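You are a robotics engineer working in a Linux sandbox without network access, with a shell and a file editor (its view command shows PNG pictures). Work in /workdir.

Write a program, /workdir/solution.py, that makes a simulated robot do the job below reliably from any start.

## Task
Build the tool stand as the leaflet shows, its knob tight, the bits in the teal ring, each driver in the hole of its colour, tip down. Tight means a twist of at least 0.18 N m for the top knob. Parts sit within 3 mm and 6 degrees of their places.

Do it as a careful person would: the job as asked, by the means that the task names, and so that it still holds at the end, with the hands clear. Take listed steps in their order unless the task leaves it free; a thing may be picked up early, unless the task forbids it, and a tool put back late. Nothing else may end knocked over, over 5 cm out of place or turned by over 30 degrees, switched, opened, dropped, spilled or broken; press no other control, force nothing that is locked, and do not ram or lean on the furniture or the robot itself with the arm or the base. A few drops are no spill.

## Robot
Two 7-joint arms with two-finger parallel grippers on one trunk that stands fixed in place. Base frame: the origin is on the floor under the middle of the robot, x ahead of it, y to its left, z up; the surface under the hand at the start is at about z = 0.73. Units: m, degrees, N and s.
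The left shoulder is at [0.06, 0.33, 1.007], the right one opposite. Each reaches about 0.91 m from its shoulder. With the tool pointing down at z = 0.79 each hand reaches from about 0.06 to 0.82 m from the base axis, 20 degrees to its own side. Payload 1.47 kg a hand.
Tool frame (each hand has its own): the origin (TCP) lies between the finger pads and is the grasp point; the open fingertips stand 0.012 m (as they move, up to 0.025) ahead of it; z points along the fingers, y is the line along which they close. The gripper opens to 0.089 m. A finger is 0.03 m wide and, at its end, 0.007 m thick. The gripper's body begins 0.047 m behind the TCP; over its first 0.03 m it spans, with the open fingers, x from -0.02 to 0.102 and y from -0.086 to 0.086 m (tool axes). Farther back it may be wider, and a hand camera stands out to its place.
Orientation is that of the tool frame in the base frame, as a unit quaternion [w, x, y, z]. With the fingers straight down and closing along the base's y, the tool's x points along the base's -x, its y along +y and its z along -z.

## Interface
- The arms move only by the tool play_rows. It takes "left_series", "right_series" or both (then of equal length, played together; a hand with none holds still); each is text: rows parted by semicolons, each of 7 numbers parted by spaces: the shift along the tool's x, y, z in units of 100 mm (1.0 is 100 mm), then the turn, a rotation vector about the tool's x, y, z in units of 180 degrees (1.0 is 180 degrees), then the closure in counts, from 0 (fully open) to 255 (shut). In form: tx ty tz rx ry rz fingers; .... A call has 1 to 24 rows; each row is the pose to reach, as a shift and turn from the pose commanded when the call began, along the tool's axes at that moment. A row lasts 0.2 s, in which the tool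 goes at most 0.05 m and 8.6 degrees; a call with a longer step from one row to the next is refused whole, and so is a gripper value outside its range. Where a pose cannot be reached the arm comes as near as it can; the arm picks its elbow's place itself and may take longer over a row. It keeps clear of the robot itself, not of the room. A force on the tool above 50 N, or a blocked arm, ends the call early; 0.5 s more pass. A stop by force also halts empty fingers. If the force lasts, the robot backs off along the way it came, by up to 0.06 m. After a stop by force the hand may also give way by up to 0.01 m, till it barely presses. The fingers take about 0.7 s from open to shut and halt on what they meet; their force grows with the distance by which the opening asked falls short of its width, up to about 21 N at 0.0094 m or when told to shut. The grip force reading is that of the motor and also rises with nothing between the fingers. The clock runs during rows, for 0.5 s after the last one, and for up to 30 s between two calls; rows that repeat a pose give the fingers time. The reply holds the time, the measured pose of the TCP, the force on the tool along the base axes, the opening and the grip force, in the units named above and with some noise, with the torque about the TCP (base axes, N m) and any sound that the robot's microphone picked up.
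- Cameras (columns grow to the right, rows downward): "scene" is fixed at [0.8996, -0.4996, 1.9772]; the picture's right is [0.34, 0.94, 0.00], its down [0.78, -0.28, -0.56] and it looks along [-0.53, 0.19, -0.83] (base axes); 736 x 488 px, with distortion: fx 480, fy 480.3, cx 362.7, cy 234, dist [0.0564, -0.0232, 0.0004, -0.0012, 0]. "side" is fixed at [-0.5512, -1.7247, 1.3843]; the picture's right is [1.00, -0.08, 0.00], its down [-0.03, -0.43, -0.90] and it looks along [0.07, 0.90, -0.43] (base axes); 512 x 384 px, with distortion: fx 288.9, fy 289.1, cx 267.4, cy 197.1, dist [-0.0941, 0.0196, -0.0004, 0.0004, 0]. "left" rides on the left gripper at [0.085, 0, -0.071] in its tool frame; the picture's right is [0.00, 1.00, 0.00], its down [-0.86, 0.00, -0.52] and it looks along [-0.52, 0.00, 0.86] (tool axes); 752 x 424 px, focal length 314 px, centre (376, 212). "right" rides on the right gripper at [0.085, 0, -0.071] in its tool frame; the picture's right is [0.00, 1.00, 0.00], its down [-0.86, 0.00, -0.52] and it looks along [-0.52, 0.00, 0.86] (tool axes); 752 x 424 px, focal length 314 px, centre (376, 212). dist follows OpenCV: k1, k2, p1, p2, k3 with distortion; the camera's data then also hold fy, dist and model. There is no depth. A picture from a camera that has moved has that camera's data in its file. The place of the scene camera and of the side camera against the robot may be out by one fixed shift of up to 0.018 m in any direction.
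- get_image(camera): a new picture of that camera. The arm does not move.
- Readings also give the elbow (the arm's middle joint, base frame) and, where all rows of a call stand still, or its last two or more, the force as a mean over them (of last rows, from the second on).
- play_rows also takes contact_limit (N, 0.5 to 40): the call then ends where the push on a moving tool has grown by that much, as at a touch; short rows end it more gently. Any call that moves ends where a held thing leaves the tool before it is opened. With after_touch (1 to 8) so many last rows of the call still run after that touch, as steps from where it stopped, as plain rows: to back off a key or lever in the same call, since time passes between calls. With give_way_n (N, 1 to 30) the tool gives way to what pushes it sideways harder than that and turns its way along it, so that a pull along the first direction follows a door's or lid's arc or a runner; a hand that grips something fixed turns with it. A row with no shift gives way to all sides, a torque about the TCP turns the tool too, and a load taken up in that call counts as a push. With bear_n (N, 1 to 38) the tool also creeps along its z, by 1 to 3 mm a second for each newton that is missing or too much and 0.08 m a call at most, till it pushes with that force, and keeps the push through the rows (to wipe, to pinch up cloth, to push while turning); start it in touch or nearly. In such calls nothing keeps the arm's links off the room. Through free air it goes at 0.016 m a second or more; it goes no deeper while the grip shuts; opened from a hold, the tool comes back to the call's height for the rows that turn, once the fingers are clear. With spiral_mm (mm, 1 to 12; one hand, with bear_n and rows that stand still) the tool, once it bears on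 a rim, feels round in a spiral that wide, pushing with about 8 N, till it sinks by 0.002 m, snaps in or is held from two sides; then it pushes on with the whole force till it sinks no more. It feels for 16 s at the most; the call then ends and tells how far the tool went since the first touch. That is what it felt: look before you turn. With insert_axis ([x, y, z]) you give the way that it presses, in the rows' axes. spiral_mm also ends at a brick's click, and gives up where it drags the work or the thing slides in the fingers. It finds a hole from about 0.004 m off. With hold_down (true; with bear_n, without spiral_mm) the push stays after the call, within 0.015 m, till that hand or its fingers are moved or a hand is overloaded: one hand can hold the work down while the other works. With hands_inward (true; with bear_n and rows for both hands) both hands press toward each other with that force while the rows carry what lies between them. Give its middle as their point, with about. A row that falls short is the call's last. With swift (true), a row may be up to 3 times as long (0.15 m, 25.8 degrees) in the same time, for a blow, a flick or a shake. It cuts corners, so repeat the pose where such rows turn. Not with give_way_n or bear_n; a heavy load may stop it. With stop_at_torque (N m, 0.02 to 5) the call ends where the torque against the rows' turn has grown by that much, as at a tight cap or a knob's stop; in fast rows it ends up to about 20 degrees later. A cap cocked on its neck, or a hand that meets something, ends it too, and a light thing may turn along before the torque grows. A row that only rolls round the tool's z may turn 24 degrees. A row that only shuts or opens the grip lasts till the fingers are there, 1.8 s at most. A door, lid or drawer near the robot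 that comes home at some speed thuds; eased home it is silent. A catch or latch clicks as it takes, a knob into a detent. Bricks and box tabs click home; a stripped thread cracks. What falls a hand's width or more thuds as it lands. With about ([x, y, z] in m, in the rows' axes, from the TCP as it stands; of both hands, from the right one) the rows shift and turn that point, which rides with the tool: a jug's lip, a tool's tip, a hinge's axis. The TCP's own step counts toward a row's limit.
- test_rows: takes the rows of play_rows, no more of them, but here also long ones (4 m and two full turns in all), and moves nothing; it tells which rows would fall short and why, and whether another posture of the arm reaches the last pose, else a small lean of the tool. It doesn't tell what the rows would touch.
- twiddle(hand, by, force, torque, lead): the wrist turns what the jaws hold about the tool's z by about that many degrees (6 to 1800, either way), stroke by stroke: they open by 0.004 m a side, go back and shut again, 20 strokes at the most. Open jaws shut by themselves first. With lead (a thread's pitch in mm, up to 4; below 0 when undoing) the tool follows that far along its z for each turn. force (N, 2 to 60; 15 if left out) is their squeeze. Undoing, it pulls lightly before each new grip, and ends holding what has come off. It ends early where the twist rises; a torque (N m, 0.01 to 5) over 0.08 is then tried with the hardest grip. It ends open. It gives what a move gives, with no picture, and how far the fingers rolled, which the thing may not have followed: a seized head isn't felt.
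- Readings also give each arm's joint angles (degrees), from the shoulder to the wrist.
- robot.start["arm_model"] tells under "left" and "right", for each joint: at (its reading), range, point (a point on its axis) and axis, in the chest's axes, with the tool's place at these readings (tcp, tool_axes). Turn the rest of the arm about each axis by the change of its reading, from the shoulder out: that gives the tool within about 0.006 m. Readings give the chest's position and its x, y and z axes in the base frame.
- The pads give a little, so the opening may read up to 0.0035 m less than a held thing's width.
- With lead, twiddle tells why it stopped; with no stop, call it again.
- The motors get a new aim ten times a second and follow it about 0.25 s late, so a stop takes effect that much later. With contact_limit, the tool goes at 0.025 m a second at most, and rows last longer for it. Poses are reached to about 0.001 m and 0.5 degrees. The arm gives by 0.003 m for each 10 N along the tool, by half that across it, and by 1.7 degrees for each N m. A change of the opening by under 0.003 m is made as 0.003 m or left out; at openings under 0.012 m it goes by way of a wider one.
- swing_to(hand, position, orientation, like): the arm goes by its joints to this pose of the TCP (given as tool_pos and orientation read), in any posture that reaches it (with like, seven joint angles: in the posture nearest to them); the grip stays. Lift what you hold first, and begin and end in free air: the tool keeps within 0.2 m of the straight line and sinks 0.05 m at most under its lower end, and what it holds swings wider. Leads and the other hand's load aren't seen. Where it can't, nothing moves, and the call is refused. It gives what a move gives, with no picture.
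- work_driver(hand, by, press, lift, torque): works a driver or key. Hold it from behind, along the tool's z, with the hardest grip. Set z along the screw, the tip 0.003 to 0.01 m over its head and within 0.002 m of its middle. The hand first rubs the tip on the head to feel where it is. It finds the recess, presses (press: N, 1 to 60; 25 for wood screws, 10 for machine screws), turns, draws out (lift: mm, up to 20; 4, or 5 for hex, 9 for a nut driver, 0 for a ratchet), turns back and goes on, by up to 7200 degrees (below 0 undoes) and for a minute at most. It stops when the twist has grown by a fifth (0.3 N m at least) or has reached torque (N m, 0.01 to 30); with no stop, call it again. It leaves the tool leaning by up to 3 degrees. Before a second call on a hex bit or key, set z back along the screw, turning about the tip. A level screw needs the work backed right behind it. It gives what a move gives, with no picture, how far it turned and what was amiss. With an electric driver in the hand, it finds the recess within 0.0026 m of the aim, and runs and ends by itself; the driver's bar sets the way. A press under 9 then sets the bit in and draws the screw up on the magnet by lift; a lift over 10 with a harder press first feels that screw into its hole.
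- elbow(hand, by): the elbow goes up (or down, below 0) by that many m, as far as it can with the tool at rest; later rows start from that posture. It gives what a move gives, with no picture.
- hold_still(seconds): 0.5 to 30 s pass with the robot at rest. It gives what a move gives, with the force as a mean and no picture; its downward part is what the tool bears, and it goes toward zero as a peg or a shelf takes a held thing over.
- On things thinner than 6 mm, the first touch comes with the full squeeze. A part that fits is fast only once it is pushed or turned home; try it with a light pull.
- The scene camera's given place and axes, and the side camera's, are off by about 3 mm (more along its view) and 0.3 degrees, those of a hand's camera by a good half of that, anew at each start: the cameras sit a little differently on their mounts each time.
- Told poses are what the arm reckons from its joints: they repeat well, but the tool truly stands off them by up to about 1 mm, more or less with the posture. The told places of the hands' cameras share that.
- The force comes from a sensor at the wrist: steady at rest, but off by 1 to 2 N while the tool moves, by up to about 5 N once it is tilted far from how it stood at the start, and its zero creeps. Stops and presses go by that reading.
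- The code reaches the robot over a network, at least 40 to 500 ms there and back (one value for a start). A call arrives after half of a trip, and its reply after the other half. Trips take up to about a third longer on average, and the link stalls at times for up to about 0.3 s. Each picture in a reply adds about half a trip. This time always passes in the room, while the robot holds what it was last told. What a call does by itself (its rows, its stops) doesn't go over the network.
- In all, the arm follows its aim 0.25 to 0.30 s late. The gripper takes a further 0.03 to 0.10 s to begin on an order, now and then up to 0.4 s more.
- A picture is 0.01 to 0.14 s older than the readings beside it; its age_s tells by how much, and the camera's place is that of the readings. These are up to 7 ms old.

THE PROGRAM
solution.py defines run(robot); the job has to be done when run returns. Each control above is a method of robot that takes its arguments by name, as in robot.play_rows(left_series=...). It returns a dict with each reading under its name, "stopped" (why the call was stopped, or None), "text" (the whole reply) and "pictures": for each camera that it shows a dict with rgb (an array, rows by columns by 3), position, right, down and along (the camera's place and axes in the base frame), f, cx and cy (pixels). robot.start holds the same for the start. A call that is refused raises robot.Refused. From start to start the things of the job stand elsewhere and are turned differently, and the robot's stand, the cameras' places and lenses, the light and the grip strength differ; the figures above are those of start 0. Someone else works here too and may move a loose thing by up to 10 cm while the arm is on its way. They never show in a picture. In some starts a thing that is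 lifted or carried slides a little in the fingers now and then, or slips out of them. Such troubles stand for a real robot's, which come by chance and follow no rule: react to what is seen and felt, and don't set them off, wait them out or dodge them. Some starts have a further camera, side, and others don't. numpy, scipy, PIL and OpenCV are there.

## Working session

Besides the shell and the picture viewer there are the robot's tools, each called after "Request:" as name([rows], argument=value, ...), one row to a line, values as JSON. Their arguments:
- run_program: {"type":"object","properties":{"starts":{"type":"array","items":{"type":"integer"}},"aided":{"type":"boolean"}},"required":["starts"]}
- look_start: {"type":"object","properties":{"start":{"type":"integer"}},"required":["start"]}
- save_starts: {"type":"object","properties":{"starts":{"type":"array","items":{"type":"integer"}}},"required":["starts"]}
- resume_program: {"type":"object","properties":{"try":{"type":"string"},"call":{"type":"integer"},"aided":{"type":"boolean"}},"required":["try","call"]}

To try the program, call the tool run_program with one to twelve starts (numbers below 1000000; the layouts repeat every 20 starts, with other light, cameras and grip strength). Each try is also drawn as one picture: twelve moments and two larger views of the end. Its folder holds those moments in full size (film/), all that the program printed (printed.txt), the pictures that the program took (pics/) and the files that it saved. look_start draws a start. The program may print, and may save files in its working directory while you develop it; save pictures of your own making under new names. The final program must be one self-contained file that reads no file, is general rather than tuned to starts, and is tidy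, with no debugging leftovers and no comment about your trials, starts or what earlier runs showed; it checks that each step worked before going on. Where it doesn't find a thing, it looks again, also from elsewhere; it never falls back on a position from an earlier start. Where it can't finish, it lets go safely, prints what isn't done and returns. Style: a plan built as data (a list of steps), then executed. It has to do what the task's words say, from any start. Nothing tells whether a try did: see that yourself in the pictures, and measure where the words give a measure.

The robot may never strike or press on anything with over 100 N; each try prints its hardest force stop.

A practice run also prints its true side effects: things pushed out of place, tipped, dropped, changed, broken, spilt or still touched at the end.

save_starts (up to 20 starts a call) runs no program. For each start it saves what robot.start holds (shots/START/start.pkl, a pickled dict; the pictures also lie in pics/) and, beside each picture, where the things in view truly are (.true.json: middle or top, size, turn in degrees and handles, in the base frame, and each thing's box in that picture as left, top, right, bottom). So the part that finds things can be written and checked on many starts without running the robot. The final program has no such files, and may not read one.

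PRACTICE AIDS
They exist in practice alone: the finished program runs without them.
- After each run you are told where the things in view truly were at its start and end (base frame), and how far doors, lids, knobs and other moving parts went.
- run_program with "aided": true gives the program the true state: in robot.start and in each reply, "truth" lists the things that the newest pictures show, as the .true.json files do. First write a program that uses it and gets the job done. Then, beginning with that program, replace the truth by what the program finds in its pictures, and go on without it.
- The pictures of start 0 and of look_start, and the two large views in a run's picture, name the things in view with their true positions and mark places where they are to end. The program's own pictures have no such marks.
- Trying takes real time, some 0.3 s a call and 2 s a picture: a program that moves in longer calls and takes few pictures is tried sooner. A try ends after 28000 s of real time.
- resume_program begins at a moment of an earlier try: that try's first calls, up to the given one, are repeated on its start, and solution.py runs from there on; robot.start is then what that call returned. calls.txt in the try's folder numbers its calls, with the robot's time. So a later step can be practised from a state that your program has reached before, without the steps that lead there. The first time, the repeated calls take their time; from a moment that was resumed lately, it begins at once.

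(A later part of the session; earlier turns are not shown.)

```bash
cd /workdir; cut -c1-220 $(ls -d runs/* | tail -1)/log.txt | head -150
```

```text
   #1 t2 play4 l [0.3796, 0.1999, 1.0299] o0.089 F[0.2, -0.2, 0.4] J[57, -20, -32, 122, -5, 86, -152] 
   #2 pic left
   #3 t3 play3 r [0.3798, -0.2007, 1.0304] o0.089 F[0.3, -0.2, 0.0] J[97, -40, -58, 120, -25, 93, -131] 
   #4 pic right
   #5 t9 play4 l [0.2992, 0.1502, 1.03] o0.089 F[0.4, -0.3, -0.1] J[60, -27, -23, 129, -1, 88, -140] 
   #6 pic left
   #7 t10 play4 r [0.2994, -0.1495, 1.0296] o0.089 F[0.1, -0.4, -0.1] J[97, -43, -49, 128, -18, 92, -120] 
   #8 pic right
   #9 t16 play12 r [0.3003, -0.4199, 1.04] o0.089 F[0.3, 0.2, 0.0] J[51, -69, -39, 138, -36, 103, -99] 
   #10 t19 play9 l [0.4933, 0.1604, 0.9996] o0.089 F[0.3, -0.2, 0.2] J[51, 12, -36, 98, 11, 88, -167] 
   #11 pic left
   #12 t37 play13 l [0.2994, 0.4196, 1.041] o0.089 F[0.0, -0.1, -0.3] J[25, -54, -29, 140, -23, 90, -118] 
   #13 t40 play13 r [0.493, -0.1804, 0.9992] o0.089 F[0.0, -0.1, 0.1] J[130, -43, -89, 97, -32, 96, -134] 
   #14 pic right
== well disc
options [(np.float64(4.7), 'right', -27, 0, 0), (np.float64(4.7), 'right', -27, 10, 10), (np.float64(4.7), 'right', -27, 20, 20)]
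   #15 test right hand would fall short: row 9, 10, 11, 12, 13, 14, 15, 16, 17 (row 9: joint 1 at its end (1 is at the shoulder); short by 0.01 m and 1.0 degrees; another posture of the arm reaches the last pose)
cannot follow 0 0
   #16 test right hand would fall short: row 10, 11, 12, 13, 14, 15, 16, 17 (row 10: joint 1 at its end (1 is at the shoulder); short by 0.027 m and 2.0 degrees; another posture of the arm reaches the last pose)
cannot follow 10 10
   #17 test right hand would fall short: row 10, 11, 12, 13, 14, 15, 16 (row 10: joint 1 at its end (1 is at the shoulder); short by 0.013 m and 1.0 degrees; another posture of the arm reaches the last pose)
cannot follow 20 20
   #18 test right hand would fall short: row 9, 10, 11, 12, 13, 14, 15, 16, 17, 18 (row 9: joint 1 at its end (1 is at the shoulder); short by 0.021 m and 2.0 degrees; another posture of the arm reaches the last 
cannot follow 350 350
   #19 test right hand would fall short: row 11, 12, 13, 14, 15 (row 11: joint 1 at its end (1 is at the shoulder); short by 0.055 m and 6.0 degrees; another posture of the arm reaches the last pose)
cannot follow 30 30
   #21 t49 play13 r [0.2996, -0.4195, 1.04] o0.089 F[0.0, 0.1, 0.2] J[50, -68, -38, 138, -36, 102, -100] 
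   #22 t54 play19 l [0.5695, 0.0232, 0.8927] o0.089 F[-0.3, 0.0, 0.1] J[19, 23, 14, 102, -7, 48, -175] 
   #23 pic left
   #24 t56 play10 l [0.5699, -0.0027, 0.8959] o0.089 F[0.2, -0.3, 0.0] J[33, 28, 3, 92, -10, 57, -110] 
   #25 pic left
   #26 t60 play12 l [0.4554, 0.2423, 0.8162] o0.0486 F[0.1, 0.1, -0.1] J[23, -2, -10, 152, -67, 18, -80] 
   #27 pic left
refit well disc [-0.12  0.15  0.18  0.04 -0.11  0.03] 0.9 322
   #28 t61 play1 l [0.457, 0.2411, 0.7903] o0.0486 F[-0.2, 0.2, -0.2] J[22, 4, -11, 150, -78, 15, -70] 
   #29 t63 play6 l [0.4564, 0.2421, 0.7701] o0.0486 F[-0.1, 0.1, -0.1] J[22, 8, -11, 148, -84, 14, -63] 
   #30 t64 play2 l [0.4564, 0.2421, 0.7701] o0.0317 F[-0.2, -0.3, -0.1] J[22, 8, -11, 148, -84, 14, -63] 
gripped 0.0317 [-0.2 -0.3 -0.1]
   #31 t65 play2 l [0.4557, 0.2424, 0.7846] o0.0317 F[-0.1, 0.0, -1.6] J[22, 5, -11, 150, -78, 15, -70] 
   #32 pic left
hold well disc [-0.35 -0.19  0.   -0.2  -0.55  0.15] 0.7 277
   #33 t69 play13 l [0.5807, 0.0058, 0.9139] o0.0317 F[-0.3, 0.2, -1.9] J[36, 22, 2, 103, -34, 45, -100] 
   #34 pic left
hold well disc [ 0.1   0.02  0.06  0.03 -0.06 -0.03] 0.74 277
   #35 t70 play1 l [0.5798, 0.0061, 0.9023] o0.0317 F[-0.2, -0.2, -1.6] J[36, 22, 2, 104, -34, 44, -100] 
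   #36 t75 play24 l [0.5804, 0.006, 0.8311] o0.0317 F[0.2, -0.3, -1.5] J[36, 29, 1, 106, -39, 37, -94] 
   #37 t80 play21 l [0.5806, 0.006, 0.7881] o0.0317 F[-2.6, 0.4, 2.9] J[38, 34, -1, 106, -43, 33, -88] 
lower None [ 0.12 -0.03 -0.18] [-2.6  0.4  2.9] [-0.13 -0.09  0.02]
   #38 t81 play2 l [0.5805, 0.0061, 0.7881] o0.04 F[-0.2, -0.2, 0.1] J[38, 34, -1, 106, -43, 33, -88] 
   #39 t82 play3 l [0.5798, 0.0062, 0.8115] o0.04 F[-0.4, 0.2, -0.2] J[37, 31, 0, 106, -41, 35, -91] 
   #40 t84 play5 l [0.5809, 0.0061, 0.8327] o0.04 F[-0.2, 0.1, 0.1] J[36, 29, 2, 105, -40, 38, -93] 
   #41 pic left
refit well disc [ 0.28  0.23 -0.18  0.01 -0.05  0.17] 0.85 293
== spacer tube
options [(np.float64(1.5), 'left', 0, 10, 80), (np.float64(1.5), 'left', 0, 20, 80), (np.float64(1.6), 'left', 0, 30, 80)]
   #43 t87 play9 l [0.497, -0.0262, 0.8127] o0.0499 F[0.1, -0.2, -0.1] J[23, 30, 18, 104, -12, 48, -122] 
   #44 pic left
refit spacer tube [-0.37 -0.8   0.02  0.01 -0.01  0.  ] 0.83 117
   #45 t88 play1 l [0.4969, -0.0252, 0.7868] o0.0499 F[0.3, 0.1, 0.0] J[25, 32, 16, 106, -12, 44, -123] 
   #46 t90 play4 l [0.4972, -0.0275, 0.7725] o0.0499 F[-0.1, -0.1, 0.1] J[25, 34, 16, 105, -13, 42, -123] 
   #47 t91 play2 l [0.4976, -0.0273, 0.7729] o0.032 F[0.1, 0.3, 2.4] J[25, 34, 15, 105, -13, 42, -122] 
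gripped 0.032 [0.1 0.3 2.4]
   #48 t92 play2 l [0.4975, -0.0273, 0.7871] o0.032 F[-0.3, -0.1, -0.2] J[25, 32, 16, 105, -12, 44, -123] 
   #49 pic left
hold spacer tube [ 0.42  0.08 -0.1   0.   -0.61 -0.  ] 0.77 117
   #50 t95 play11 l [0.5903, 0.0101, 0.9168] o0.032 F[-0.1, -0.2, -0.2] J[27, 32, 5, 82, -2, 66, -68] 
   #51 pic left
hold spacer tube [-0.3  -0.07  0.62  0.02 -0.34 -0.  ] 0.76 117
   #52 t96 play1 l [0.5893, 0.0105, 0.9045] o0.032 F[-0.2, 0.0, -0.1] J[27, 31, 5, 85, -2, 63, -68] 
   #53 t101 play24 l [0.5897, 0.0099, 0.834] o0.032 F[0.1, 0.2, 0.2] J[27, 36, 5, 88, -2, 55, -68] 
   #54 t104 play11 l [0.5901, 0.0101, 0.819] o0.032 F[-2.1, -1.5, 4.1] J[27, 38, 5, 89, -3, 53, -68] 
lower None [-0.09 -0.23 -0.26] [-2.1 -1.5  4.1] [0.02 0.1  0.  ]
   #55 t106 play2 l [0.5901, 0.0101, 0.819] o0.0413 F[-0.1, 0.2, 0.0] J[27, 38, 5, 89, -3, 53, -68] 
   #56 t107 play3 l [0.5904, 0.0101, 0.8377] o0.0413 F[-0.2, 0.0, 0.0] J[27, 36, 5, 89, -3, 55, -68] 
   #57 t109 play3 l [0.5909, 0.0098, 0.8589] o0.0413 F[0.3, -0.1, 0.6] J[26, 34, 6, 87, -3, 58, -68] 
   #58 pic left
== colour disc
options [(np.float64(1.5), 'left', 0, 90, 90), (np.float64(2.0), 'left', 0, 10, 10), (np.float64(2.0), 'left', 0, 20, 20)]
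   #60 t111 play9 l [0.6354, 0.2021, 0.8048] o0.0493 F[-0.1, -0.1, 0.3] J[12, 34, 1, 98, -1, 48, -75] 
   #61 pic left
refit colour disc [-0.52 -0.2  -0.19 -0.02  0.    0.03] 0.81 449
   #62 t112 play1 l [0.6339, 0.201, 0.7786] o0.0493 F[0.1, -0.1, -0.1] J[12, 36, 1, 99, -1, 45, -75] 
   #63 t114 play5 l [0.6363, 0.2012, 0.7627] o0.0493 F[-0.1, -0.2, 0.2] J[12, 38, 1, 98, -1, 44, -75] 
   #64 t115 play2 l [0.6356, 0.2011, 0.7623] o0.032 F[0.2, -0.1, 0.1] J[12, 38, 1, 98, -1, 44, -75] 
gripped 0.032 [ 0.2 -0.1  0.1]
   #65 t116 play2 l [0.6358, 0.2012, 0.7771] o0.032 F[0.1, 0.1, -1.0] J[11, 37, 1, 98, -1, 45, -75] 
   #66 pic left
hold colour disc [-0.   -0.71  0.37  0.01 -0.07  0.04] 0.76 403
   #67 t119 play11 l [0.5891, 0.0092, 0.9059] o0.032 F[-0.2, -0.1, -0.9] J[28, 32, 4, 83, -3, 65, -57] 
   #68 pic left
hold colour disc [-0.01 -0.03  0.02 -0.04 -0.07 -0.01] 0.8 403
   #69 t120 play1 l [0.59, 0.0103, 0.8939] o0.032 F[0.0, 0.0, -0.8] J[28, 33, 4, 84, -3, 64, -58] 
   #70 t126 play24 l [0.5898, 0.0096, 0.8385] o0.032 F[-0.7, 0.5, 1.7] J[28, 36, 4, 88, -3, 56, -57] 
   #71 t127 play1 l [0.5898, 0.0097, 0.8385] o0.032 F[-0.2, 0.2, 0.7] J[28, 36, 4, 88, -3, 56, -57] stopped in row 1 (left hand): the force on the tool changed by as much as was asked; the commanded pose now lies on the 
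lower stopped in row 1 (left hand): the force on the tool changed by as much as was asked; the commanded pose now lies on the row's line, as far along as the tool got [-0.32 -0.31 -0.38] [-0.2  0.2  0.7] [-0.05  0.03  0.
   #72 t128 play2 l [0.5898, 0.0097, 0.8384] o0.04 F[0.2, 0.3, 0.1] J[28, 36, 4, 88, -3, 56, -57] 
   #73 t129 play3 l [0.5899, 0.0095, 0.861] o0.04 F[-0.1, 0.2, -0.1] J[28, 35, 5, 86, -3, 59, -57] 
   #74 t130 play3 l [0.5903, 0.0094, 0.8816] o0.04 F[0.1, 0.3, 0.1] J[28, 34, 5, 85, -3, 62, -57] 
   #75 pic left
refit colour disc [ 0.14  0.   -0.57 -0.02  0.03  0.04] 0.79 402
== teal ring
options [(np.float64(1.7), 'right', 0, 270, 270), (np.float64(1.7), 'right', 0, 260, 260), (np.float64(1.8), 'right', 0, 250, 250)]
   #76 test right hand would fall short: row 19, 20, 21, 22, 23, 24 (row 19: the arm would meet the other arm; short by 0.009 m and 2.0 degrees; no clear posture reaches the last pose from here; it does with the 
cannot follow 270 270
   #77 test right hand would fall short: row 19, 20, 21, 22, 23, 24 (row 19: the arm would meet the other arm; short by 0.009 m and 2.0 degrees; no clear posture reaches the last pose from here; it does with the 
cannot follow 260 260
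   #78 test right hand would fall short: row 19, 20, 21, 22, 23, 24 (row 19: the arm would meet the other arm; short by 0.009 m and 2.0 degrees; no clear posture reaches the last pose from here; it does with the 
cannot follow 250 250
   #79 test right hand would fall short: row 19, 20, 21, 22, 23, 24 (row 19: the arm would meet the other arm; short by 0.011 m and 3.0 degrees; no clear posture reaches the last pose from here; it does with the 
cannot follow 240 240
   #80 test right hand would fall short: row 19, 20, 21, 22, 23, 24 (row 19: the arm would meet the other arm; short by 0.009 m and 2.0 degrees; no clear posture reaches the last pose from here; it does with the 
cannot follow 280 280
   #81 test right hand would fall short: row 19, 20, 21, 22, 23, 24 (row 19: the arm would meet the other arm; short by 0.011 m and 3.0 degrees; no clear posture reaches the last pose from here; it does with the 
cannot follow 230 230
   #82 test right hand would fall short: row 19, 20, 21, 22, 23, 24 (row 19: the arm would meet the other arm; short by 0.011 m and 3.0 degrees; no clear posture reaches the last pose from here; it does with the 
cannot follow 290 290
   #83 test right hand would fall short: row 19, 20, 21, 22, 23, 24 (row 19: the arm would meet the other arm; short by 0.011 m and 3.0 degrees; no clear posture reaches the last pose from here; it does with the 
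cannot follow 220 220
   #84 test right hand would fall short: row 19, 20, 21, 22, 23, 24 (row 19: the arm would meet the other arm; short by 0.011 m and 3.0 degrees; no clear posture reaches the last pose from here; it does with the 
cannot follow 210 210
   #86 t136 play19 l [0.4175, -0.2542, 0.8079] o0.0493 F[-0.1, 0.3, 0.1] J[41, 46, 25, 84, -36, 44, -130] 
   #87 pic left
refit teal ring [-0.49  0.58  1.33 -0.06  0.01 -0.19] 0.91 293
   #88 t137 play1 l [0.4167, -0.2533, 0.7836] o0.0493 F[0.3, 0.2, 0.0] J[42, 49, 24, 84, -38, 41, -129] 
   #89 t138 play4 l [0.4182, -0.2534, 0.7699] o0.0493 F[0.1, 0.1, -0.1] J[42, 50, 23, 84, -38, 40, -128] 
   #90 t140 play2 l [0.4183, -0.2533, 0.7701] o0.0317 F[0.0, 0.4, 0.3] J[42, 50, 23, 84, -38, 40, -128] 
gripped 0.0317 [0.  0.4 0.3]
   #91 t141 play2 l [0.4183, -0.2535, 0.7848] o0.0317 F[0.0, 0.4, -0.7] J[42, 49, 24, 84, -38, 42, -129] 
   #92 pic left
hold teal ring [ 0.22  0.35 -0.19  0.02  0.44 -0.3 ] 0.84 237
   #93 t146 play24 l [0.536, -0.0731, 0.8735] o0.0317 F[0.3, -0.4, -0.7] J[41, 52, -4, 54, 6, 90, 9] 
   #94 t149 play12 l [0.5923, 0.0152, 0.9127] o0.0317 F[0.1, 0.0, -0.7] J[39, 33, -18, 83, 26, 69, 73] 
   #95 pic left
hold teal ring [ 0.03  0.07 -0.1   0.21 -0.09 -0.08] 0.7 237
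   #96 t151 play1 l [0.5922, 0.0144, 0.9012] o0.0317 F[-0.3, 0.5, -0.7] J[39, 34, -18, 83, 27, 68, 73] 
   #97 t155 play17 l [0.5922, 0.0135, 0.8681] o0.0317 F[-1.1, 0.7, 3.2] J[38, 36, -17, 85, 28, 64, 72] 
lower None [-0.14 -0.82 -0.16] [-1.1  0.7  3.2] [ 0.    0.08 -0.01]
   #98 t156 play2 l [0.5922, 0.0135, 0.8681] o0.04 F[-0.2, 0.1, 0.0] J[39, 36, -17, 85, 28, 64, 72] 
   #99 t157 play2 l [0.5919, 0.0138, 0.8852] o0.04 F[0.1, 0.2, 0.1] J[39, 35, -17, 84, 27, 66, 72] 
   #100 t158 play3 l [0.592, 0.0135, 0.905] o0.04 F[0.1, 0.2, 0.1] J[38, 34, -17, 82, 26, 69, 73] 
   #101 pic left
refit teal ring [ 0.28 -0.6  -0.09 -0.01  0.02  0.39] 0.87 290
== knob
options [(np.float64(0.0), 'left', 0, 0, 0), (np.float64(0.0), 'left', 0, 0, 10), (np.float64(0.0), 'left', 0, 0, 20)]
   #102 test left hand would fall short: row 14, 15, 16, 17, 18, 19, 20, 21, 22, 23, 24 (row 14: joint 7 at its end (1 is at the shoulder); short by 0.002 m and 57.0 degrees; another posture of the arm reaches the
cannot follow 0 0
   #103 test left hand would fall short: row 14, 15, 16, 17, 18, 19, 20, 21, 22, 23, 24 (row 14: joint 7 at its end (1 is at the shoulder); short by 0.002 m and 57.0 degrees; another posture of the arm reaches the
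cannot follow 0 10
   #104 test left hand would fall short: row 14, 15, 16, 17, 18, 19, 20, 21, 22, 23, 24 (row 14: joint 7 at its end (1 is at the shoulder); short by 0.002 m and 57.0 degrees; another posture of the arm reaches the
cannot follow 0 20
```

```bash
cd /workdir && ls && wc -l src/*.py && cat src/a_geometry.py src/b_parts.py
```

```text
ML3.npy
build.py
cal1.py
cal2.py
dev.py
devhook.py
lib0.py
mont.py
o1
o2
pics
runs
shots
solution.py
src
start0
t_cal.py
t_cal2.py
t_det.py
tools.py
v
  181 src/a_geometry.py
  153 src/b_parts.py
  204 src/c_vision.py
  121 src/d_arm.py
  227 src/e_bench.py
  233 src/f_skills.py
 1119 total
import itertools
from dataclasses import dataclass, field
from functools import cached_property

import cv2
import numpy as np
from scipy.spatial.transform import Rotation

MM = 0.001
X, Y, Z = np.eye(3)
TABLE = 0.73


# ---------------------------------------------------------------- frames

def shift(x=0.0, y=0.0, z=0.0):
    frame = np.eye(4)
    frame[:3, 3] = x, y, z
    return frame


def turn(axis, degrees):
    frame = np.eye(4)
    frame[:3, :3] = Rotation.from_rotvec(np.asarray(axis, float) * degrees, degrees=True).as_matrix()
    return frame


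def inverse(frame):
    return np.linalg.inv(frame)


def carry(frame, points):
    return np.asarray(points, float) @ frame[:3, :3].T + frame[:3, 3]


def nudged(frame, step):
    """The frame after a shift and a rotation vector (radians), both along its own axes."""
    change = shift(*step[:3])
    change[:3, :3] = Rotation.from_rotvec(step[3:]).as_matrix()
    return frame @ change


def step_between(a, b):
    """The nudge that takes frame a to frame b."""
    change = inverse(a) @ b
    return np.r_[change[:3, 3], Rotation.from_matrix(change[:3, :3]).as_rotvec()]


def yaw_of(frame):
    return np.degrees(np.arctan2(frame[1, 0] - frame[0, 1], frame[0, 0] + frame[1, 1]))


def lean_of(frame):
    return np.degrees(np.arccos(np.clip(frame[2, 2], -1, 1)))


def wrapped(degrees, period=360):
    return (degrees + period / 2) % period - period / 2


def polar(radius, degrees):
    return radius * np.stack([np.cos(np.radians(degrees)), np.sin(np.radians(degrees))], -1)


def grid(middle, xs, ys, spacing):
    """Places on the table, within these ranges round a middle."""
    x, y = np.meshgrid(np.arange(*xs, spacing) + middle[0], np.arange(*ys, spacing) + middle[1])
    return np.c_[x.ravel(), y.ravel(), np.full(x.size, TABLE)]


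def unit(vectors):
    return vectors / (np.linalg.norm(vectors, axis=-1, keepdims=True) + 1e-12)


# ---------------------------------------------------------------- shapes

class Shape:
    """Convex solids, and the edges that a camera sees of them. Lengths are given in mm.

    An edge's sign is +1 where it is known to be darker on the inside, else 0.
    """

    def __init__(self):
        self.solids, self.corners, self.rods = [], [], []
        self.edges, self.spots = np.zeros((0, 8)), np.zeros((0, 3))
        self.turning = False

    def _add(self, points, tangents, sign):
        rows = np.c_[points * MM, unit(tangents), np.tile([sign, self.turning], (len(points), 1))]
        self.edges = np.r_[self.edges, rows]
        return self

    def mark_turning(self):
        """The edges added from here on tell how a round thing is turned."""
        self.turning = True
        return self

    def patch(self, radius, z, at=(0, 0)):
        """Spots that have the thing's own colour."""
        self.spots = np.r_[self.spots, np.c_[polar(radius, np.arange(0, 360, 30)) + at, np.full(12, z)] * MM]
        return self

    def line(self, a, b, sign=0, spacing=2.5):
        a, b = np.array(a, float), np.array(b, float)
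        count = int(np.clip(np.linalg.norm(b - a) / spacing, 3, 30))
        points = a + np.outer((np.arange(count) + 1) / (count + 1), b - a)
        return self._add(points, np.tile(b - a, (count, 1)), sign)

    def loop(self, outline, z, sign=0, spacing=2.5):
        for a, b in zip(outline, np.roll(outline, -1, 0)):
            self.line((*a, z), (*b, z), sign, spacing)
        return self

    def circle(self, radius, z, at=(0, 0), sign=0):
        count = min(12 + 12 * int(radius / 6.8), 72)
        angles = np.arange(count) * 360 / count
        return self._add(np.c_[polar(radius, angles) + at, np.full(count, z)],
                         np.c_[polar(1, angles + 90), np.zeros(count)], sign)

    def block(self, outline, bottom, top):
        """A solid prism without edges; its outline runs anticlockwise."""
        outline = np.array(outline, float)
        sides = unit(np.roll(outline, -1, 0) - outline)
        normals = np.c_[sides[:, 1], -sides[:, 0], np.zeros(len(sides))]
        offsets = np.r_[np.sum(normals[:, :2] * outline, 1), top, -bottom] * MM
        self.solids.append((np.r_[normals, [Z, -Z]], offsets))
        self.corners.append(np.array([(*corner, z) for corner in outline for z in (bottom, top)]) * MM)
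        return self

    def prism(self, outline, bottom, top):
        for corner in outline:
            self.line((*corner, bottom), (*corner, top))
        return self.block(outline, bottom, top).loop(outline, bottom).loop(outline, top)

    def rod(self, radius, bottom, top, at=(0, 0)):
        """A solid cylinder with its two side contours."""
        self.rods.append(np.array([*at, radius, bottom, top]) * MM)
        return self.block(polar(radius, np.arange(0, 360, 18)) + at, bottom, top)

    def cylinder(self, radius, bottom, top, at=(0, 0)):
        return self.rod(radius, bottom, top, at).circle(radius, bottom, at).circle(radius, top, at)

    def seen_from(self, eye):
        """All edge points for an eye at this place, as rows of point, tangent, sign and turning mark."""
        rows = [self.edges]
        for x, y, radius, bottom, top in self.rods:
            distance = np.hypot(eye[0] - x, eye[1] - y)
            if distance < 1.5 * radius:
                continue
            toward = np.degrees(np.arctan2(eye[1] - y, eye[0] - x))
            count = int(np.clip((top - bottom) / (1.5 * MM), 1, 30))
            heights = bottom + (top - bottom) * (np.arange(count) + 0.5) / count
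            for side in (-1, 1):
                spot = polar(radius, toward + side * np.degrees(np.arccos(radius / distance))) + (x, y)
                rows.append(np.c_[np.tile(spot, (count, 1)), heights, np.tile([0, 0, 1, 0, 0], (count, 1))])
        return np.concatenate(rows)

    def hides(self, eye, points, skin=0.35 * MM):
        hidden = np.zeros(len(points), bool)
        for normals, offsets in self.solids:
            height = points @ normals.T - offsets + skin
            rate = (eye - points) @ normals.T
            crossing = -height / np.where(np.abs(rate) < 1e-12, 1e-12, rate)
            enters = np.where(rate < 0, crossing, 0).max(1)
            leaves = np.where(rate >= 0, crossing, 1).min(1)
            hidden |= np.maximum(enters, 0) < np.minimum(leaves, 1)
        return hidden


def rectangle(x0, x1, y0, y1):
    return [(x0, y0), (x1, y0), (x1, y1), (x0, y1)]


@dataclass(eq=False)
class Body:
    shape: Shape
    pose: np.ndarray = None

    def hides(self, eye, points):
        local = inverse(self.pose)
        return self.shape.hides(carry(local, eye), carry(local, points))


# ---------------------------------------------------------------- the hand

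DOWN = turn(Y, 180)
CAMERA_MOUNT = shift(0.0851, 0, -0.0705) @ turn(Y, -31.14) @ turn(Z, 90)
PIXEL_ORIGIN = -0.5
FULL_OPENING = 0.0888


def fingertip(opening):
    """How far the fingertips stand ahead of the TCP; they swing on links 55 mm long."""
    return np.sqrt(0.055 ** 2 - (opening / 2 - 0.010) ** 2) - 0.0317


def finger_boxes(opening):
    """Pads, ribs and links as x0, x1, y0, y1, z0, z1 in mm along the tool's axes."""
    gap, tip = opening / 2 / MM, fingertip(opening) / MM
    boxes = [(-16, 16, gap, gap + 7, tip - 38, tip), (-8, 8, gap, gap + 14, tip - 38, tip - 9),
             (-19, 19, gap + 2, gap + 22, tip - 60, tip - 35), (-19, 19, gap + 2, gap + 42, tip - 90, tip - 52)]
    return boxes + [(x0, x1, -y1, -y0, z0, z1) for x0, x1, y0, y1, z0, z1 in boxes]


def finger_shape(opening):
    """The fingers as they block the view, a little oversize."""
    shape = Shape()
    for x0, x1, y0, y1, z0, z1 in finger_boxes(opening):
        shape.block(rectangle(x0 - 1.5, x1 + 1.5, y0 - 1, y1 + 1), z0, z1 + 1.5)
    return shape


def open_finger_outline():
    shape = Shape()
    for side in (-1, 1):
        inner, outer = side * 44.4, side * 51.05
        shape.line((-14.7, inner, -17), (-14.7, inner, 10), spacing=1.5)
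        shape.line((-14, inner, 11.15), (14, inner, 11.15), spacing=1.5)
        shape.line((15.9, outer, 1), (15.9, outer, 11), spacing=1)
        shape.line((15.9, side * 46.4, 9.7), (15.9, outer, 9.7), spacing=1)
    return shape


def hand_points(opening):
    """Points all over the fingers, the gripper's body, the wrist and the camera, in the tool's frame."""
    boxes = [(box, 6) for box in finger_boxes(opening)]
    boxes += [((-20, 20, -45, 45, -77, -47), 8), ((-40, 40, -45, 45, -200, -80), 16),
              ((62, 108, -24, 24, -95, -52), 9), ((20, 70, -12, 12, -125, -85), 12)]
    points = []
    for box, spacing in boxes:
        axes = [np.linspace(a, b, 1 + int(np.ceil((b - a) / spacing))) for a, b in zip(box[::2], box[1::2])]
        lattice = np.stack(np.meshgrid(*axes), -1).reshape(-1, 3)
        points.append(lattice[np.any((lattice == box[::2]) | (lattice == box[1::2]), 1)])
    return np.concatenate(points) * MM


# ---------------------------------------------------------------- the kit (mm)

KEYWAY = [(-6.05, -10.1), (6.05, -6.0), (6.05, 6.0), (-6.05, 10.1)]
POST = [(-5.85, -9.8), (5.85, -5.9), (5.85, 5.9), (-5.85, 9.8)]
BASE_TOP, STUD_TOP = 17.5, 127.5
DRIVER_HOLES = polar(53, np.arange(0, 360, 45))
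BIT_HOLES = polar(31, np.arange(0, 360, 60))
RACK_BITS = [(0, 25 * (k - 2.5)) for k in range(6)]
RACK_DRIVERS = [(x, 36 * (k - 1.5)) for x in (79, 115) for k in range(4)]
RACK_FLOOR = 4


def base_shape():
    shape = Shape().rod(58, 0, 14).circle(58, 0).circle(58, 14.3).circle(55, BASE_TOP).rod(55, 14, BASE_TOP)
    shape.prism(POST, BASE_TOP, 106.7).rod(3.7, 116, STUD_TOP).circle(3.1, STUD_TOP)
    return shape.block(0.75 * np.array(POST), 106.7, 116).patch(35, BASE_TOP)


def rack_shape():
    shape = Shape().prism(rectangle(61, 133, -72, 72), RACK_FLOOR, 52).prism(rectangle(-13, 13, -72, 72), 0, 11.8)
    shape.block(rectangle(-13, 133, -72, 72), 0, RACK_FLOOR)
    for y in (-72, 72):
        shape.line((13, y, RACK_FLOOR), (61, y, RACK_FLOOR))
    for place in RACK_BITS:
        shape.circle(3.3, 11.8, place)
    return shape.patch(18, RACK_FLOOR, (37, 0))


def disc_shape(radius, thickness, height):
    shape = Shape().rod(radius, 0, thickness - 1).circle(radius, 0).circle(radius, thickness)
    return shape.cylinder(15.5, thickness, height).patch(0.65 * radius, thickness)


def well_disc_shape():
    shape = disc_shape(63.8, 8.8, 27.8).mark_turning().loop(KEYWAY, 27.8, sign=1, spacing=1.5)
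    for place in DRIVER_HOLES:
        shape.circle(3.0, 8.4, place, sign=1)
    return shape


def colour_disc_shape():
    shape = disc_shape(63.5, 6, 21.8).mark_turning().loop(KEYWAY, 21.8, sign=1, spacing=1.5)
    for place in DRIVER_HOLES:
        shape.circle(9.8, 6, place).circle(6.4, 6, place)
    return shape


def bit_ring_shape():
    shape = disc_shape(38.7, 10, 21.8).mark_turning().loop(KEYWAY, 21.8, sign=1, spacing=1.5)
    for place in BIT_HOLES:
        shape.circle(2.35, 9.6, place, sign=1)
    return shape


def spacer_shape():
    return Shape().cylinder(15.9, 0, 29.8).circle(11.4, 29.8, sign=1).patch(13.7, 29.8)


def knob_shape():
    return Shape().cylinder(15, 0, 2.6).rod(8, 2.6, 9.6).cylinder(12.8, 9.6, 21.6).patch(7, 21.6)


def bit_shape():
    return Shape().rod(2.1, 0, 18).circle(2.1, 0).rod(1.5, 18, 26).block(polar(1, np.arange(0, 360, 90)), 26, 28)


def driver_shape():
    return Shape().rod(1.5, 3, 40).cylinder(4.5, 45, 111).cylinder(5.9, 111, 122).patch(4.5, 85)


@dataclass(frozen=True, eq=False)
class Kind:
    """A kind of part. Its frame has the origin in the middle of its foot and z along its axis.

    width is what the fingers close on, and reach how far down the part they may come.
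    """
    shape: Shape
    colour: tuple
    height: float
    radius: float
    width: float = 0
    reach: float = 0
    keyed: bool = False


BASE = Kind(base_shape(), (0.1, 0.12, -0.85), STUD_TOP, 58)
RACK = Kind(rack_shape(), (0.09, 0.15, -0.7), 52, 100)
WELL_DISC = Kind(well_disc_shape(), (0.09, 0.13, -0.8), 28, 64, 31, 11.5, keyed=True)
COLOUR_DISC = Kind(colour_disc_shape(), (0.1, 0.11, 0.14), 22, 64, 31, 9, keyed=True)
BIT_RING = Kind(bit_ring_shape(), (-0.65, 0.26, 0.0), 22, 39, 31, 12.5, keyed=True)
SPACER = Kind(spacer_shape(), (0.1, 0.06, 0.4), 30, 16, 32, 19)
KNOB = Kind(knob_shape(), (0.4, -1.0, 0.0), 22, 15, 26, 10)
BIT = Kind(bit_shape(), (0.05, 0.05, -0.3), 28, 2.3, 4, 10.5)
DRIVER = Kind(driver_shape(), (0, 0, 0), 122, 6, 12, 107)

PALETTE = {"red": (1.3, 0.1, -1.0), "orange": (0.75, -0.7, -0.15), "yellow": (0.25, -1.1, 0.25),
           "green": (-0.8, -0.5, -0.1), "blue": (-0.7, 0.85, -0.5), "purple": (0.8, 1.15, -0.9),
           "white": (0.1, 0.1, 0.35), "black": (0.1, 0.1, -1.3)}
```

```bash
cd /workdir && cat src/c_vision.py src/d_arm.py
```

```text
# ---------------------------------------------------------------- pictures

class Picture:
    """One picture of a hand's camera, with the tool's pose and the fingers that block the view."""

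    def __init__(self, shot, mount, opening):
        told = shift(*shot["position"])
        told[:3, :3] = Rotation.from_matrix(np.c_[shot["right"], shot["down"], shot["along"]]).as_matrix()
        self.tool = told @ inverse(CAMERA_MOUNT)
        self.camera = self.tool @ mount
        self.eye = self.camera[:3, 3]
        self.focal, self.centre = shot["f"], np.array([shot["cx"], shot["cy"]]) + PIXEL_ORIGIN
        self.rgb = cv2.GaussianBlur(np.asarray(shot["rgb"], np.float32), (0, 0), 0.7)
        self.grain = max(0.4, float(np.median(np.linalg.norm(np.gradient(self.rgb[::4], axis=1), axis=-1))))
        self.opening = opening
        self.blockers = [Body(finger_shape(opening), self.tool)]
        self.white = np.log(np.median(self.rgb, (0, 1)) + 4)

    def balance(self, middle):
        """Takes the work mat round this place as the reference for all colours."""
        spots = grid(middle, (-0.2, 0.1), (-0.27, 0.27), 0.01)
        spots = spots[self.shows(spots)]
        if len(spots) > 50:
            self.white = np.median(np.log(self.sample(self.rgb, self.project(spots)) + 4), 0)
        return self

    def colours(self, points):
        """Red and blue against green, and brightness, all as logarithms and relative to the mat."""
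        red, green, blue = np.moveaxis(np.log(self.sample(self.rgb, self.project(points)) + 4) - self.white, -1, 0)
        return np.stack([red - green, blue - green, green], -1)

    @cached_property
    def evidence(self):
        """For each of eight directions, how surely an edge across it runs by each pixel."""
        smooth = cv2.GaussianBlur(self.rgb, (0, 0), 0.7)
        down, right = np.gradient(smooth, axis=(0, 1))
        layers = []
        for cos, sin in polar(1, np.arange(8) * 22.5).astype(np.float32):
            step = np.linalg.norm(cos * right + sin * down, axis=-1) - np.linalg.norm(cos * down - sin * right, axis=-1)
            step = np.maximum(step - 0.5 * self.grain, 0)
            layers.append(cv2.dilate(step / (step + 2 + self.grain), np.ones((3, 3))))
        hidden = np.ones(self.rgb.shape[:2], np.uint8)
        hidden[1:-1, 1:-1] = 0
        for box in finger_boxes(self.opening):
            corners = carry(self.tool, np.array(list(itertools.product(box[:2], box[2:4], box[4:]))) * MM)
            cv2.fillConvexPoly(hidden, cv2.convexHull(self.project(corners).astype(np.int32)), 1)
        return np.where(cv2.dilate(hidden, np.ones((5, 5))) > 0, np.float32(0.15), layers)

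    def rate(self, shape, pose, shifts, turning=True):
        """How well the shape's edges are met at this pose, after each of some small shifts."""
        eye = carry(inverse(pose), self.eye)
        edges = shape.seen_from(eye)
        edges = edges[(edges[:, 7] <= turning) & ~shape.hides(eye, edges[:, :3])]
        edges = edges[::1 + len(edges) // 160]
        across = self.trace(edges, pose)[1]
        layer = np.round(np.arctan2(across[:, 1], across[:, 0]) / (np.pi / 8)).astype(int) % 8
        pixels = self.project(carry(pose, edges[:, :3]) + shifts[:, None])
        pixels = np.clip(pixels + 0.5, 0, np.array(self.rgb.shape[1::-1]) - 1).astype(int)
        return self.evidence[layer, pixels[..., 1], pixels[..., 0]].mean(1)

    def project(self, points):
        local = (points - self.eye) @ self.camera[:3, :3]
        return local[..., :2] / np.maximum(local[..., 2:], 1e-3) * self.focal + self.centre

    def sample(self, image, pixels):
        table = pixels.astype(np.float32).reshape(-1, pixels.shape[-2], 2)
        values = cv2.remap(image, table, None, cv2.INTER_LINEAR, borderMode=cv2.BORDER_REPLICATE)
        return values.reshape(*pixels.shape[:-1], -1)

    def inside(self, pixels, border=3):
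        return np.all((pixels > border) & (pixels < np.array(self.rgb.shape[1::-1]) - 1 - border), -1)

    def shows(self, points, others=()):
        clear = self.inside(self.project(points))
        for body in [*self.blockers, *others]:
            if clear.any():
                clear[clear] = ~body.hides(self.eye, points[clear])
        return clear

    def edges_of(self, shape, pose, others=()):
        """The shape's edge points that this picture would show."""
        eye = carry(inverse(pose), self.eye)
        edges = shape.seen_from(eye)
        edges = edges[~shape.hides(eye, edges[:, :3])]
        return edges[self.shows(carry(pose, edges[:, :3]), others)]

    def trace(self, edges, pose):
        """Where edge points fall in the picture, and the directions across them."""
        pixels = self.project(carry(pose, edges[:, :3]))
        along = unit(self.project(carry(pose, edges[:, :3] + 0.2 * MM * edges[:, 3:6])) - pixels)
        return pixels, np.stack([-along[:, 1], along[:, 0]], -1)

    def nearest_steps(self, pixels, across, signs, reach):
        """How far across each edge point the likeliest step in tone lies, and how much to trust it."""
        offsets = np.arange(-np.ceil(2.5 * reach) - 1, np.ceil(2.5 * reach) + 1.1, 0.5)
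        line = pixels[:, None] + offsets[:, None] * across[:, None]
        along = np.stack([across[:, 1], -across[:, 0]], -1)[:, None]
        profile = sum(self.sample(self.rgb, line + k * along) for k in (-1, 0, 1)) / 3
        slope = profile[:, 2:] - profile[:, :-2]
        strength = np.linalg.norm(slope, axis=-1) * (signs[:, None] * slope.sum(-1) >= 0)
        before, at, after = strength[:, :-2], strength[:, 1:-1], strength[:, 2:]
        peaks = (at >= before) & (at > after) & (at > 2 * self.grain)
        places = offsets[2:-2] + 0.25 * (before - after) / np.minimum(before - 2 * at + after, -1e-6) * peaks
        merit = peaks * np.sqrt(at) * np.exp(-0.5 * (places / reach) ** 2)
        best = np.arange(len(pixels)), merit.argmax(1)
        return places[best], (merit[best] > 0) * np.clip(at[best] / (8 * self.grain), 0, 1)


@dataclass
class Fit:
    pose: np.ndarray
    support: float = 0.0
    points: int = 0


def fit(shape, guess, pictures, doubt, others=(), reaches=(4, 2.5, 1.5, 1, 1), turning=True):
    """Moves a shape until its edges lie on those of the pictures.

    doubt holds how far the guess may be off along (mm) and about (degrees) the shape's own axes.
    """
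    prior = np.diag(1 / np.r_[np.array(doubt[:3]) * MM, np.radians(doubt[3:])] ** 2)
    pose, support, count = guess, 0.0, 0
    for reach in reaches:
        rates, misses, trust = [], [], []
        for picture in pictures:
            edges = picture.edges_of(shape, pose, others)
            edges = edges[edges[:, 7] <= turning]
            if len(edges) == 0:
                continue
            pixels, across = picture.trace(edges, pose)
            miss, weight = picture.nearest_steps(pixels, across, edges[:, 6], reach)
            moved = [picture.project(carry(nudged(pose, step), edges[:, :3])) for step in 1e-5 * np.eye(6)]
            rates.append(np.sum((np.array(moved) - pixels) * across, -1).T / 1e-5)
            misses.append(miss)
            trust.append(weight)
        if not rates:
            return Fit(pose)
        rates, misses, trust = map(np.concatenate, (rates, misses, trust))
        step, drift = np.zeros(6), step_between(guess, pose)
        for _ in range(4):
            weights = trust / (1 + ((misses - rates @ step) / (0.7 * reach)) ** 2) ** 2
            step = np.linalg.solve(rates.T * weights @ rates + prior, rates.T * weights @ misses - prior @ drift)
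        pose = nudged(pose, step)
        support, count = np.mean((np.abs(misses - rates @ step) < 0.9) * np.minimum(2 * trust, 1)), len(misses)
    return Fit(pose, float(support), count)


def measure_mount(shots):
    """The camera's true place on the hand, from where the open fingers show in these pictures."""
    outline, found = open_finger_outline(), []
    for shot in shots:
        picture = Picture(shot, CAMERA_MOUNT, FULL_OPENING)
        picture.blockers = []
        starts = [picture.tool @ shift(0, side, 0) @ shift(*ahead * CAMERA_MOUNT[:3, 2])
                  for side in (-1.5 * MM, 1.5 * MM) for ahead in (-4 * MM, 0, 4 * MM)]
        best = max((fit(outline, start, [picture], (5, 5, 5, 0.01, 0.01, 0.01), reaches=(6, 4, 2, 1, 1))
                    for start in starts), key=lambda result: result.support)
        if best.support > 0.8:
            found.append(step_between(best.pose, picture.tool))
    return nudged(np.eye(4), np.median(found, 0)) @ CAMERA_MOUNT if found else CAMERA_MOUNT


def colour_match(colours, wanted):
    """1 for the wanted colour, toward 0 for others; glare and shade are allowed for."""
    wanted = np.array(wanted)
    leeway = np.r_[0.15 + 0.7 * np.abs(wanted[:2]), 0.6]
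    return np.exp(-0.5 * np.sum(((colours - wanted) / leeway) ** 2, -1))


def search(kind, rests, places, picture, keep=4):
    """The likeliest poses for a thing that lies in one of these ways at one of these places."""
    found = []
    for rest in rests:
        spots = carry(rest, kind.shape.spots) + places[:, None]
        seen = picture.inside(picture.project(places))
        tint = np.zeros(len(places))
        for part in np.array_split(np.flatnonzero(seen), 1 + seen.sum() // 8000):
            if len(part):
                tint[part] = colour_match(np.median(picture.colours(spots[part]), 1), kind.colour)
        likely = np.flatnonzero(tint > 0.15)
        tiles = np.floor(places[likely, :2] / 0.06) @ (1, 1000)
        for tile in np.unique(tiles):
            members = likely[tiles == tile]
            middle = places[members].mean(0)
            merit = picture.rate(kind.shape, shift(*middle) @ rest, places[members] - middle, turning=False)
            merit *= 0.5 + 0.5 * tint[members]
            found.append((merit.max(), shift(*places[members[merit.argmax()]]) @ rest))
    return [pose for _, pose in sorted(found, key=lambda entry: -entry[0])[:keep]]


def best_turn(shape, pose, pictures, others):
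    """The turn about its own axis at which the marks of a keyed thing are met best."""
    def merit(degrees):
        turned, met = pose @ turn(Z, degrees), []
        for picture in pictures:
            edges = shape.edges[shape.edges[:, 7] > 0]
            edges = edges[picture.shows(carry(turned, edges[:, :3]), others)]
            if len(edges):
                miss, weight = picture.nearest_steps(*picture.trace(edges, turned), edges[:, 6], 1.5)
                met.append(weight * np.exp(-0.5 * (miss / 1.5) ** 2))
        return np.concatenate(met).mean() if met else 0
    return pose @ turn(Z, max(np.arange(0, 360, 2.5), key=merit))


# ---------------------------------------------------------------- arms

class Mishap(Exception):
    """A step did not go as planned; it may be tried again."""


def heading_of(tool):
    """How far a tool is turned about the vertical; at 0 its camera is on the robot's side."""
    return np.degrees(np.arctan2(-tool[0, 1], tool[1, 1]))


def tool_at(place, heading=0.0, tilt=0.0):
    return shift(*place) @ turn(Z, heading) @ turn(Y, tilt) @ DOWN


def raised(pose, by):
    return shift(z=by) @ pose


def between(start, end, sweep=None, stride=0.04, twist=8.0):
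    """Evenly spaced poses from after the start to the end, turning by sweep about the vertical."""
    if sweep is None:
        sweep = wrapped(heading_of(end) - heading_of(start))
    rest = step_between(start, turn(Z, -sweep) @ end)[3:]
    way = end[:3, 3] - start[:3, 3]
    count = int(np.ceil(max(np.linalg.norm(way) / stride, np.hypot(sweep, np.degrees(np.linalg.norm(rest))) / twist, 0.5)))
    poses = []
    for share in np.arange(1, count + 1) / count:
        pose = turn(Z, share * sweep) @ nudged(start, np.r_[0, 0, 0, share * rest])
        pose[:3, 3] = start[:3, 3] + share * way
        poses.append(pose)
    return poses


class Arm:
    def __init__(self, robot, side):
        self.robot, self.side = robot, side
        self.sense = 1 if side == "left" else -1
        self.shoulder = np.array([0.06, 0.33 * self.sense, 1.007])
        self.rest_pose = tool_at((0.30, 0.42 * self.sense, 1.04), 55 * self.sense)
        self.closure, self.mount = 0, CAMERA_MOUNT
        self.load, self.hold = None, None
        self.read(robot.start)

    def read(self, reply):
        w, x, y, z = reply[f"{self.side}_orientation"]
        self.pose = shift(*reply[f"{self.side}_tool_pos"])
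        self.pose[:3, :3] = Rotation.from_quat([x, y, z, w]).as_matrix()
        self.opening = reply[f"{self.side}_opening"]
        self.force = np.array(reply[f"{self.side}_wrist_force"])
        self.torque = np.array(reply[f"{self.side}_wrist_torque"])
        self.joints = reply[f"{self.side}_joint angles"]
        return reply

    def shoot(self):
        return self.robot.get_image(camera=self.side)["pictures"][self.side]

    def look(self):
        picture = Picture(self.shoot(), self.mount, self.opening)
        self.pose = picture.tool
        return picture

    def rows(self, poses):
        steps = [step_between(self.pose, pose) for pose in poses]
        series = "; ".join(" ".join(f"{value:.6f}" for value in (*step[:3] * 10, *step[3:] / np.pi))
                           + f" {self.closure}" for step in steps)
        return {f"{self.side}_series": series}

    def follow(self, poses, **options):
        """Plays poses; returns why the arm stopped early, or None."""
        for first in range(0, len(poses), 24):
            batch = poses[first:first + 24]
            reply = self.read(self.robot.play_rows(**self.rows(batch), **options))
            if reply["stopped"]:
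                return reply["stopped"]
            if "out of reach" in reply["text"] and np.linalg.norm(self.pose[:3, 3] - batch[-1][:3, 3]) > 3 * MM:
                return "out of reach"
        return None

    def move(self, *poses, stride=0.04, **options):
        """Goes in straight lines through these poses."""
        legs = [between(a, b, stride=stride) for a, b in zip([self.pose, *poses], poses)]
        return self.follow(sum(legs, []), **options)

    def set_opening(self, opening):
        self.closure = int(np.clip(round(255 * (1 - opening / FULL_OPENING)), 0, 255))

    def grip(self, opening):
        self.set_opening(opening)
        self.follow([self.pose] * 2)

    def can_follow(self, poses):
        picked = [poses[k] for k in np.unique(np.linspace(0, len(poses) - 1, 24).round().astype(int))]
        try:
            return "fall short" not in self.robot.test_rows(**self.rows(picked))["text"]
        except self.robot.Refused:
            return False

    def bearing(self, tool):
        wrist = carry(tool, (0, 0, -0.247)) - self.shoulder
        return np.degrees(np.arctan2(wrist[1], wrist[0]))

    def winding(self, tool, near=140):
        """The wrist's turn at a pose: about 0 to 360 degrees from one of its stops to the other."""
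        return near + wrapped(self.sense * (heading_of(tool) - self.bearing(tool)) - near)

    def sweep(self, start, end, wound):
        """The turn about the vertical between two poses that keeps the wrist off its stops."""
        return self.sense * (self.winding(end) - wound) + self.bearing(end) - self.bearing(start)

    def strain(self, tool):
        """How awkward a pose is for this arm; infinite where it is out of reach."""
        toward = self.shoulder - carry(tool, (0, 0, -0.247))
        span = np.linalg.norm(toward - 0.076 * unit(toward - tool[:3, 2] * (toward @ tool[:3, 2])))
        if not 0.15 < span < 0.644:
            return np.inf
        wound = self.winding(tool)
        return (max(0, span - 0.59) / 0.025) ** 2 + (max(0, 0.25 - span) / 0.04) ** 2 \
            + (max(0, 15 - wound) / 25) ** 2 + max(0, wound - 60) / 200
```

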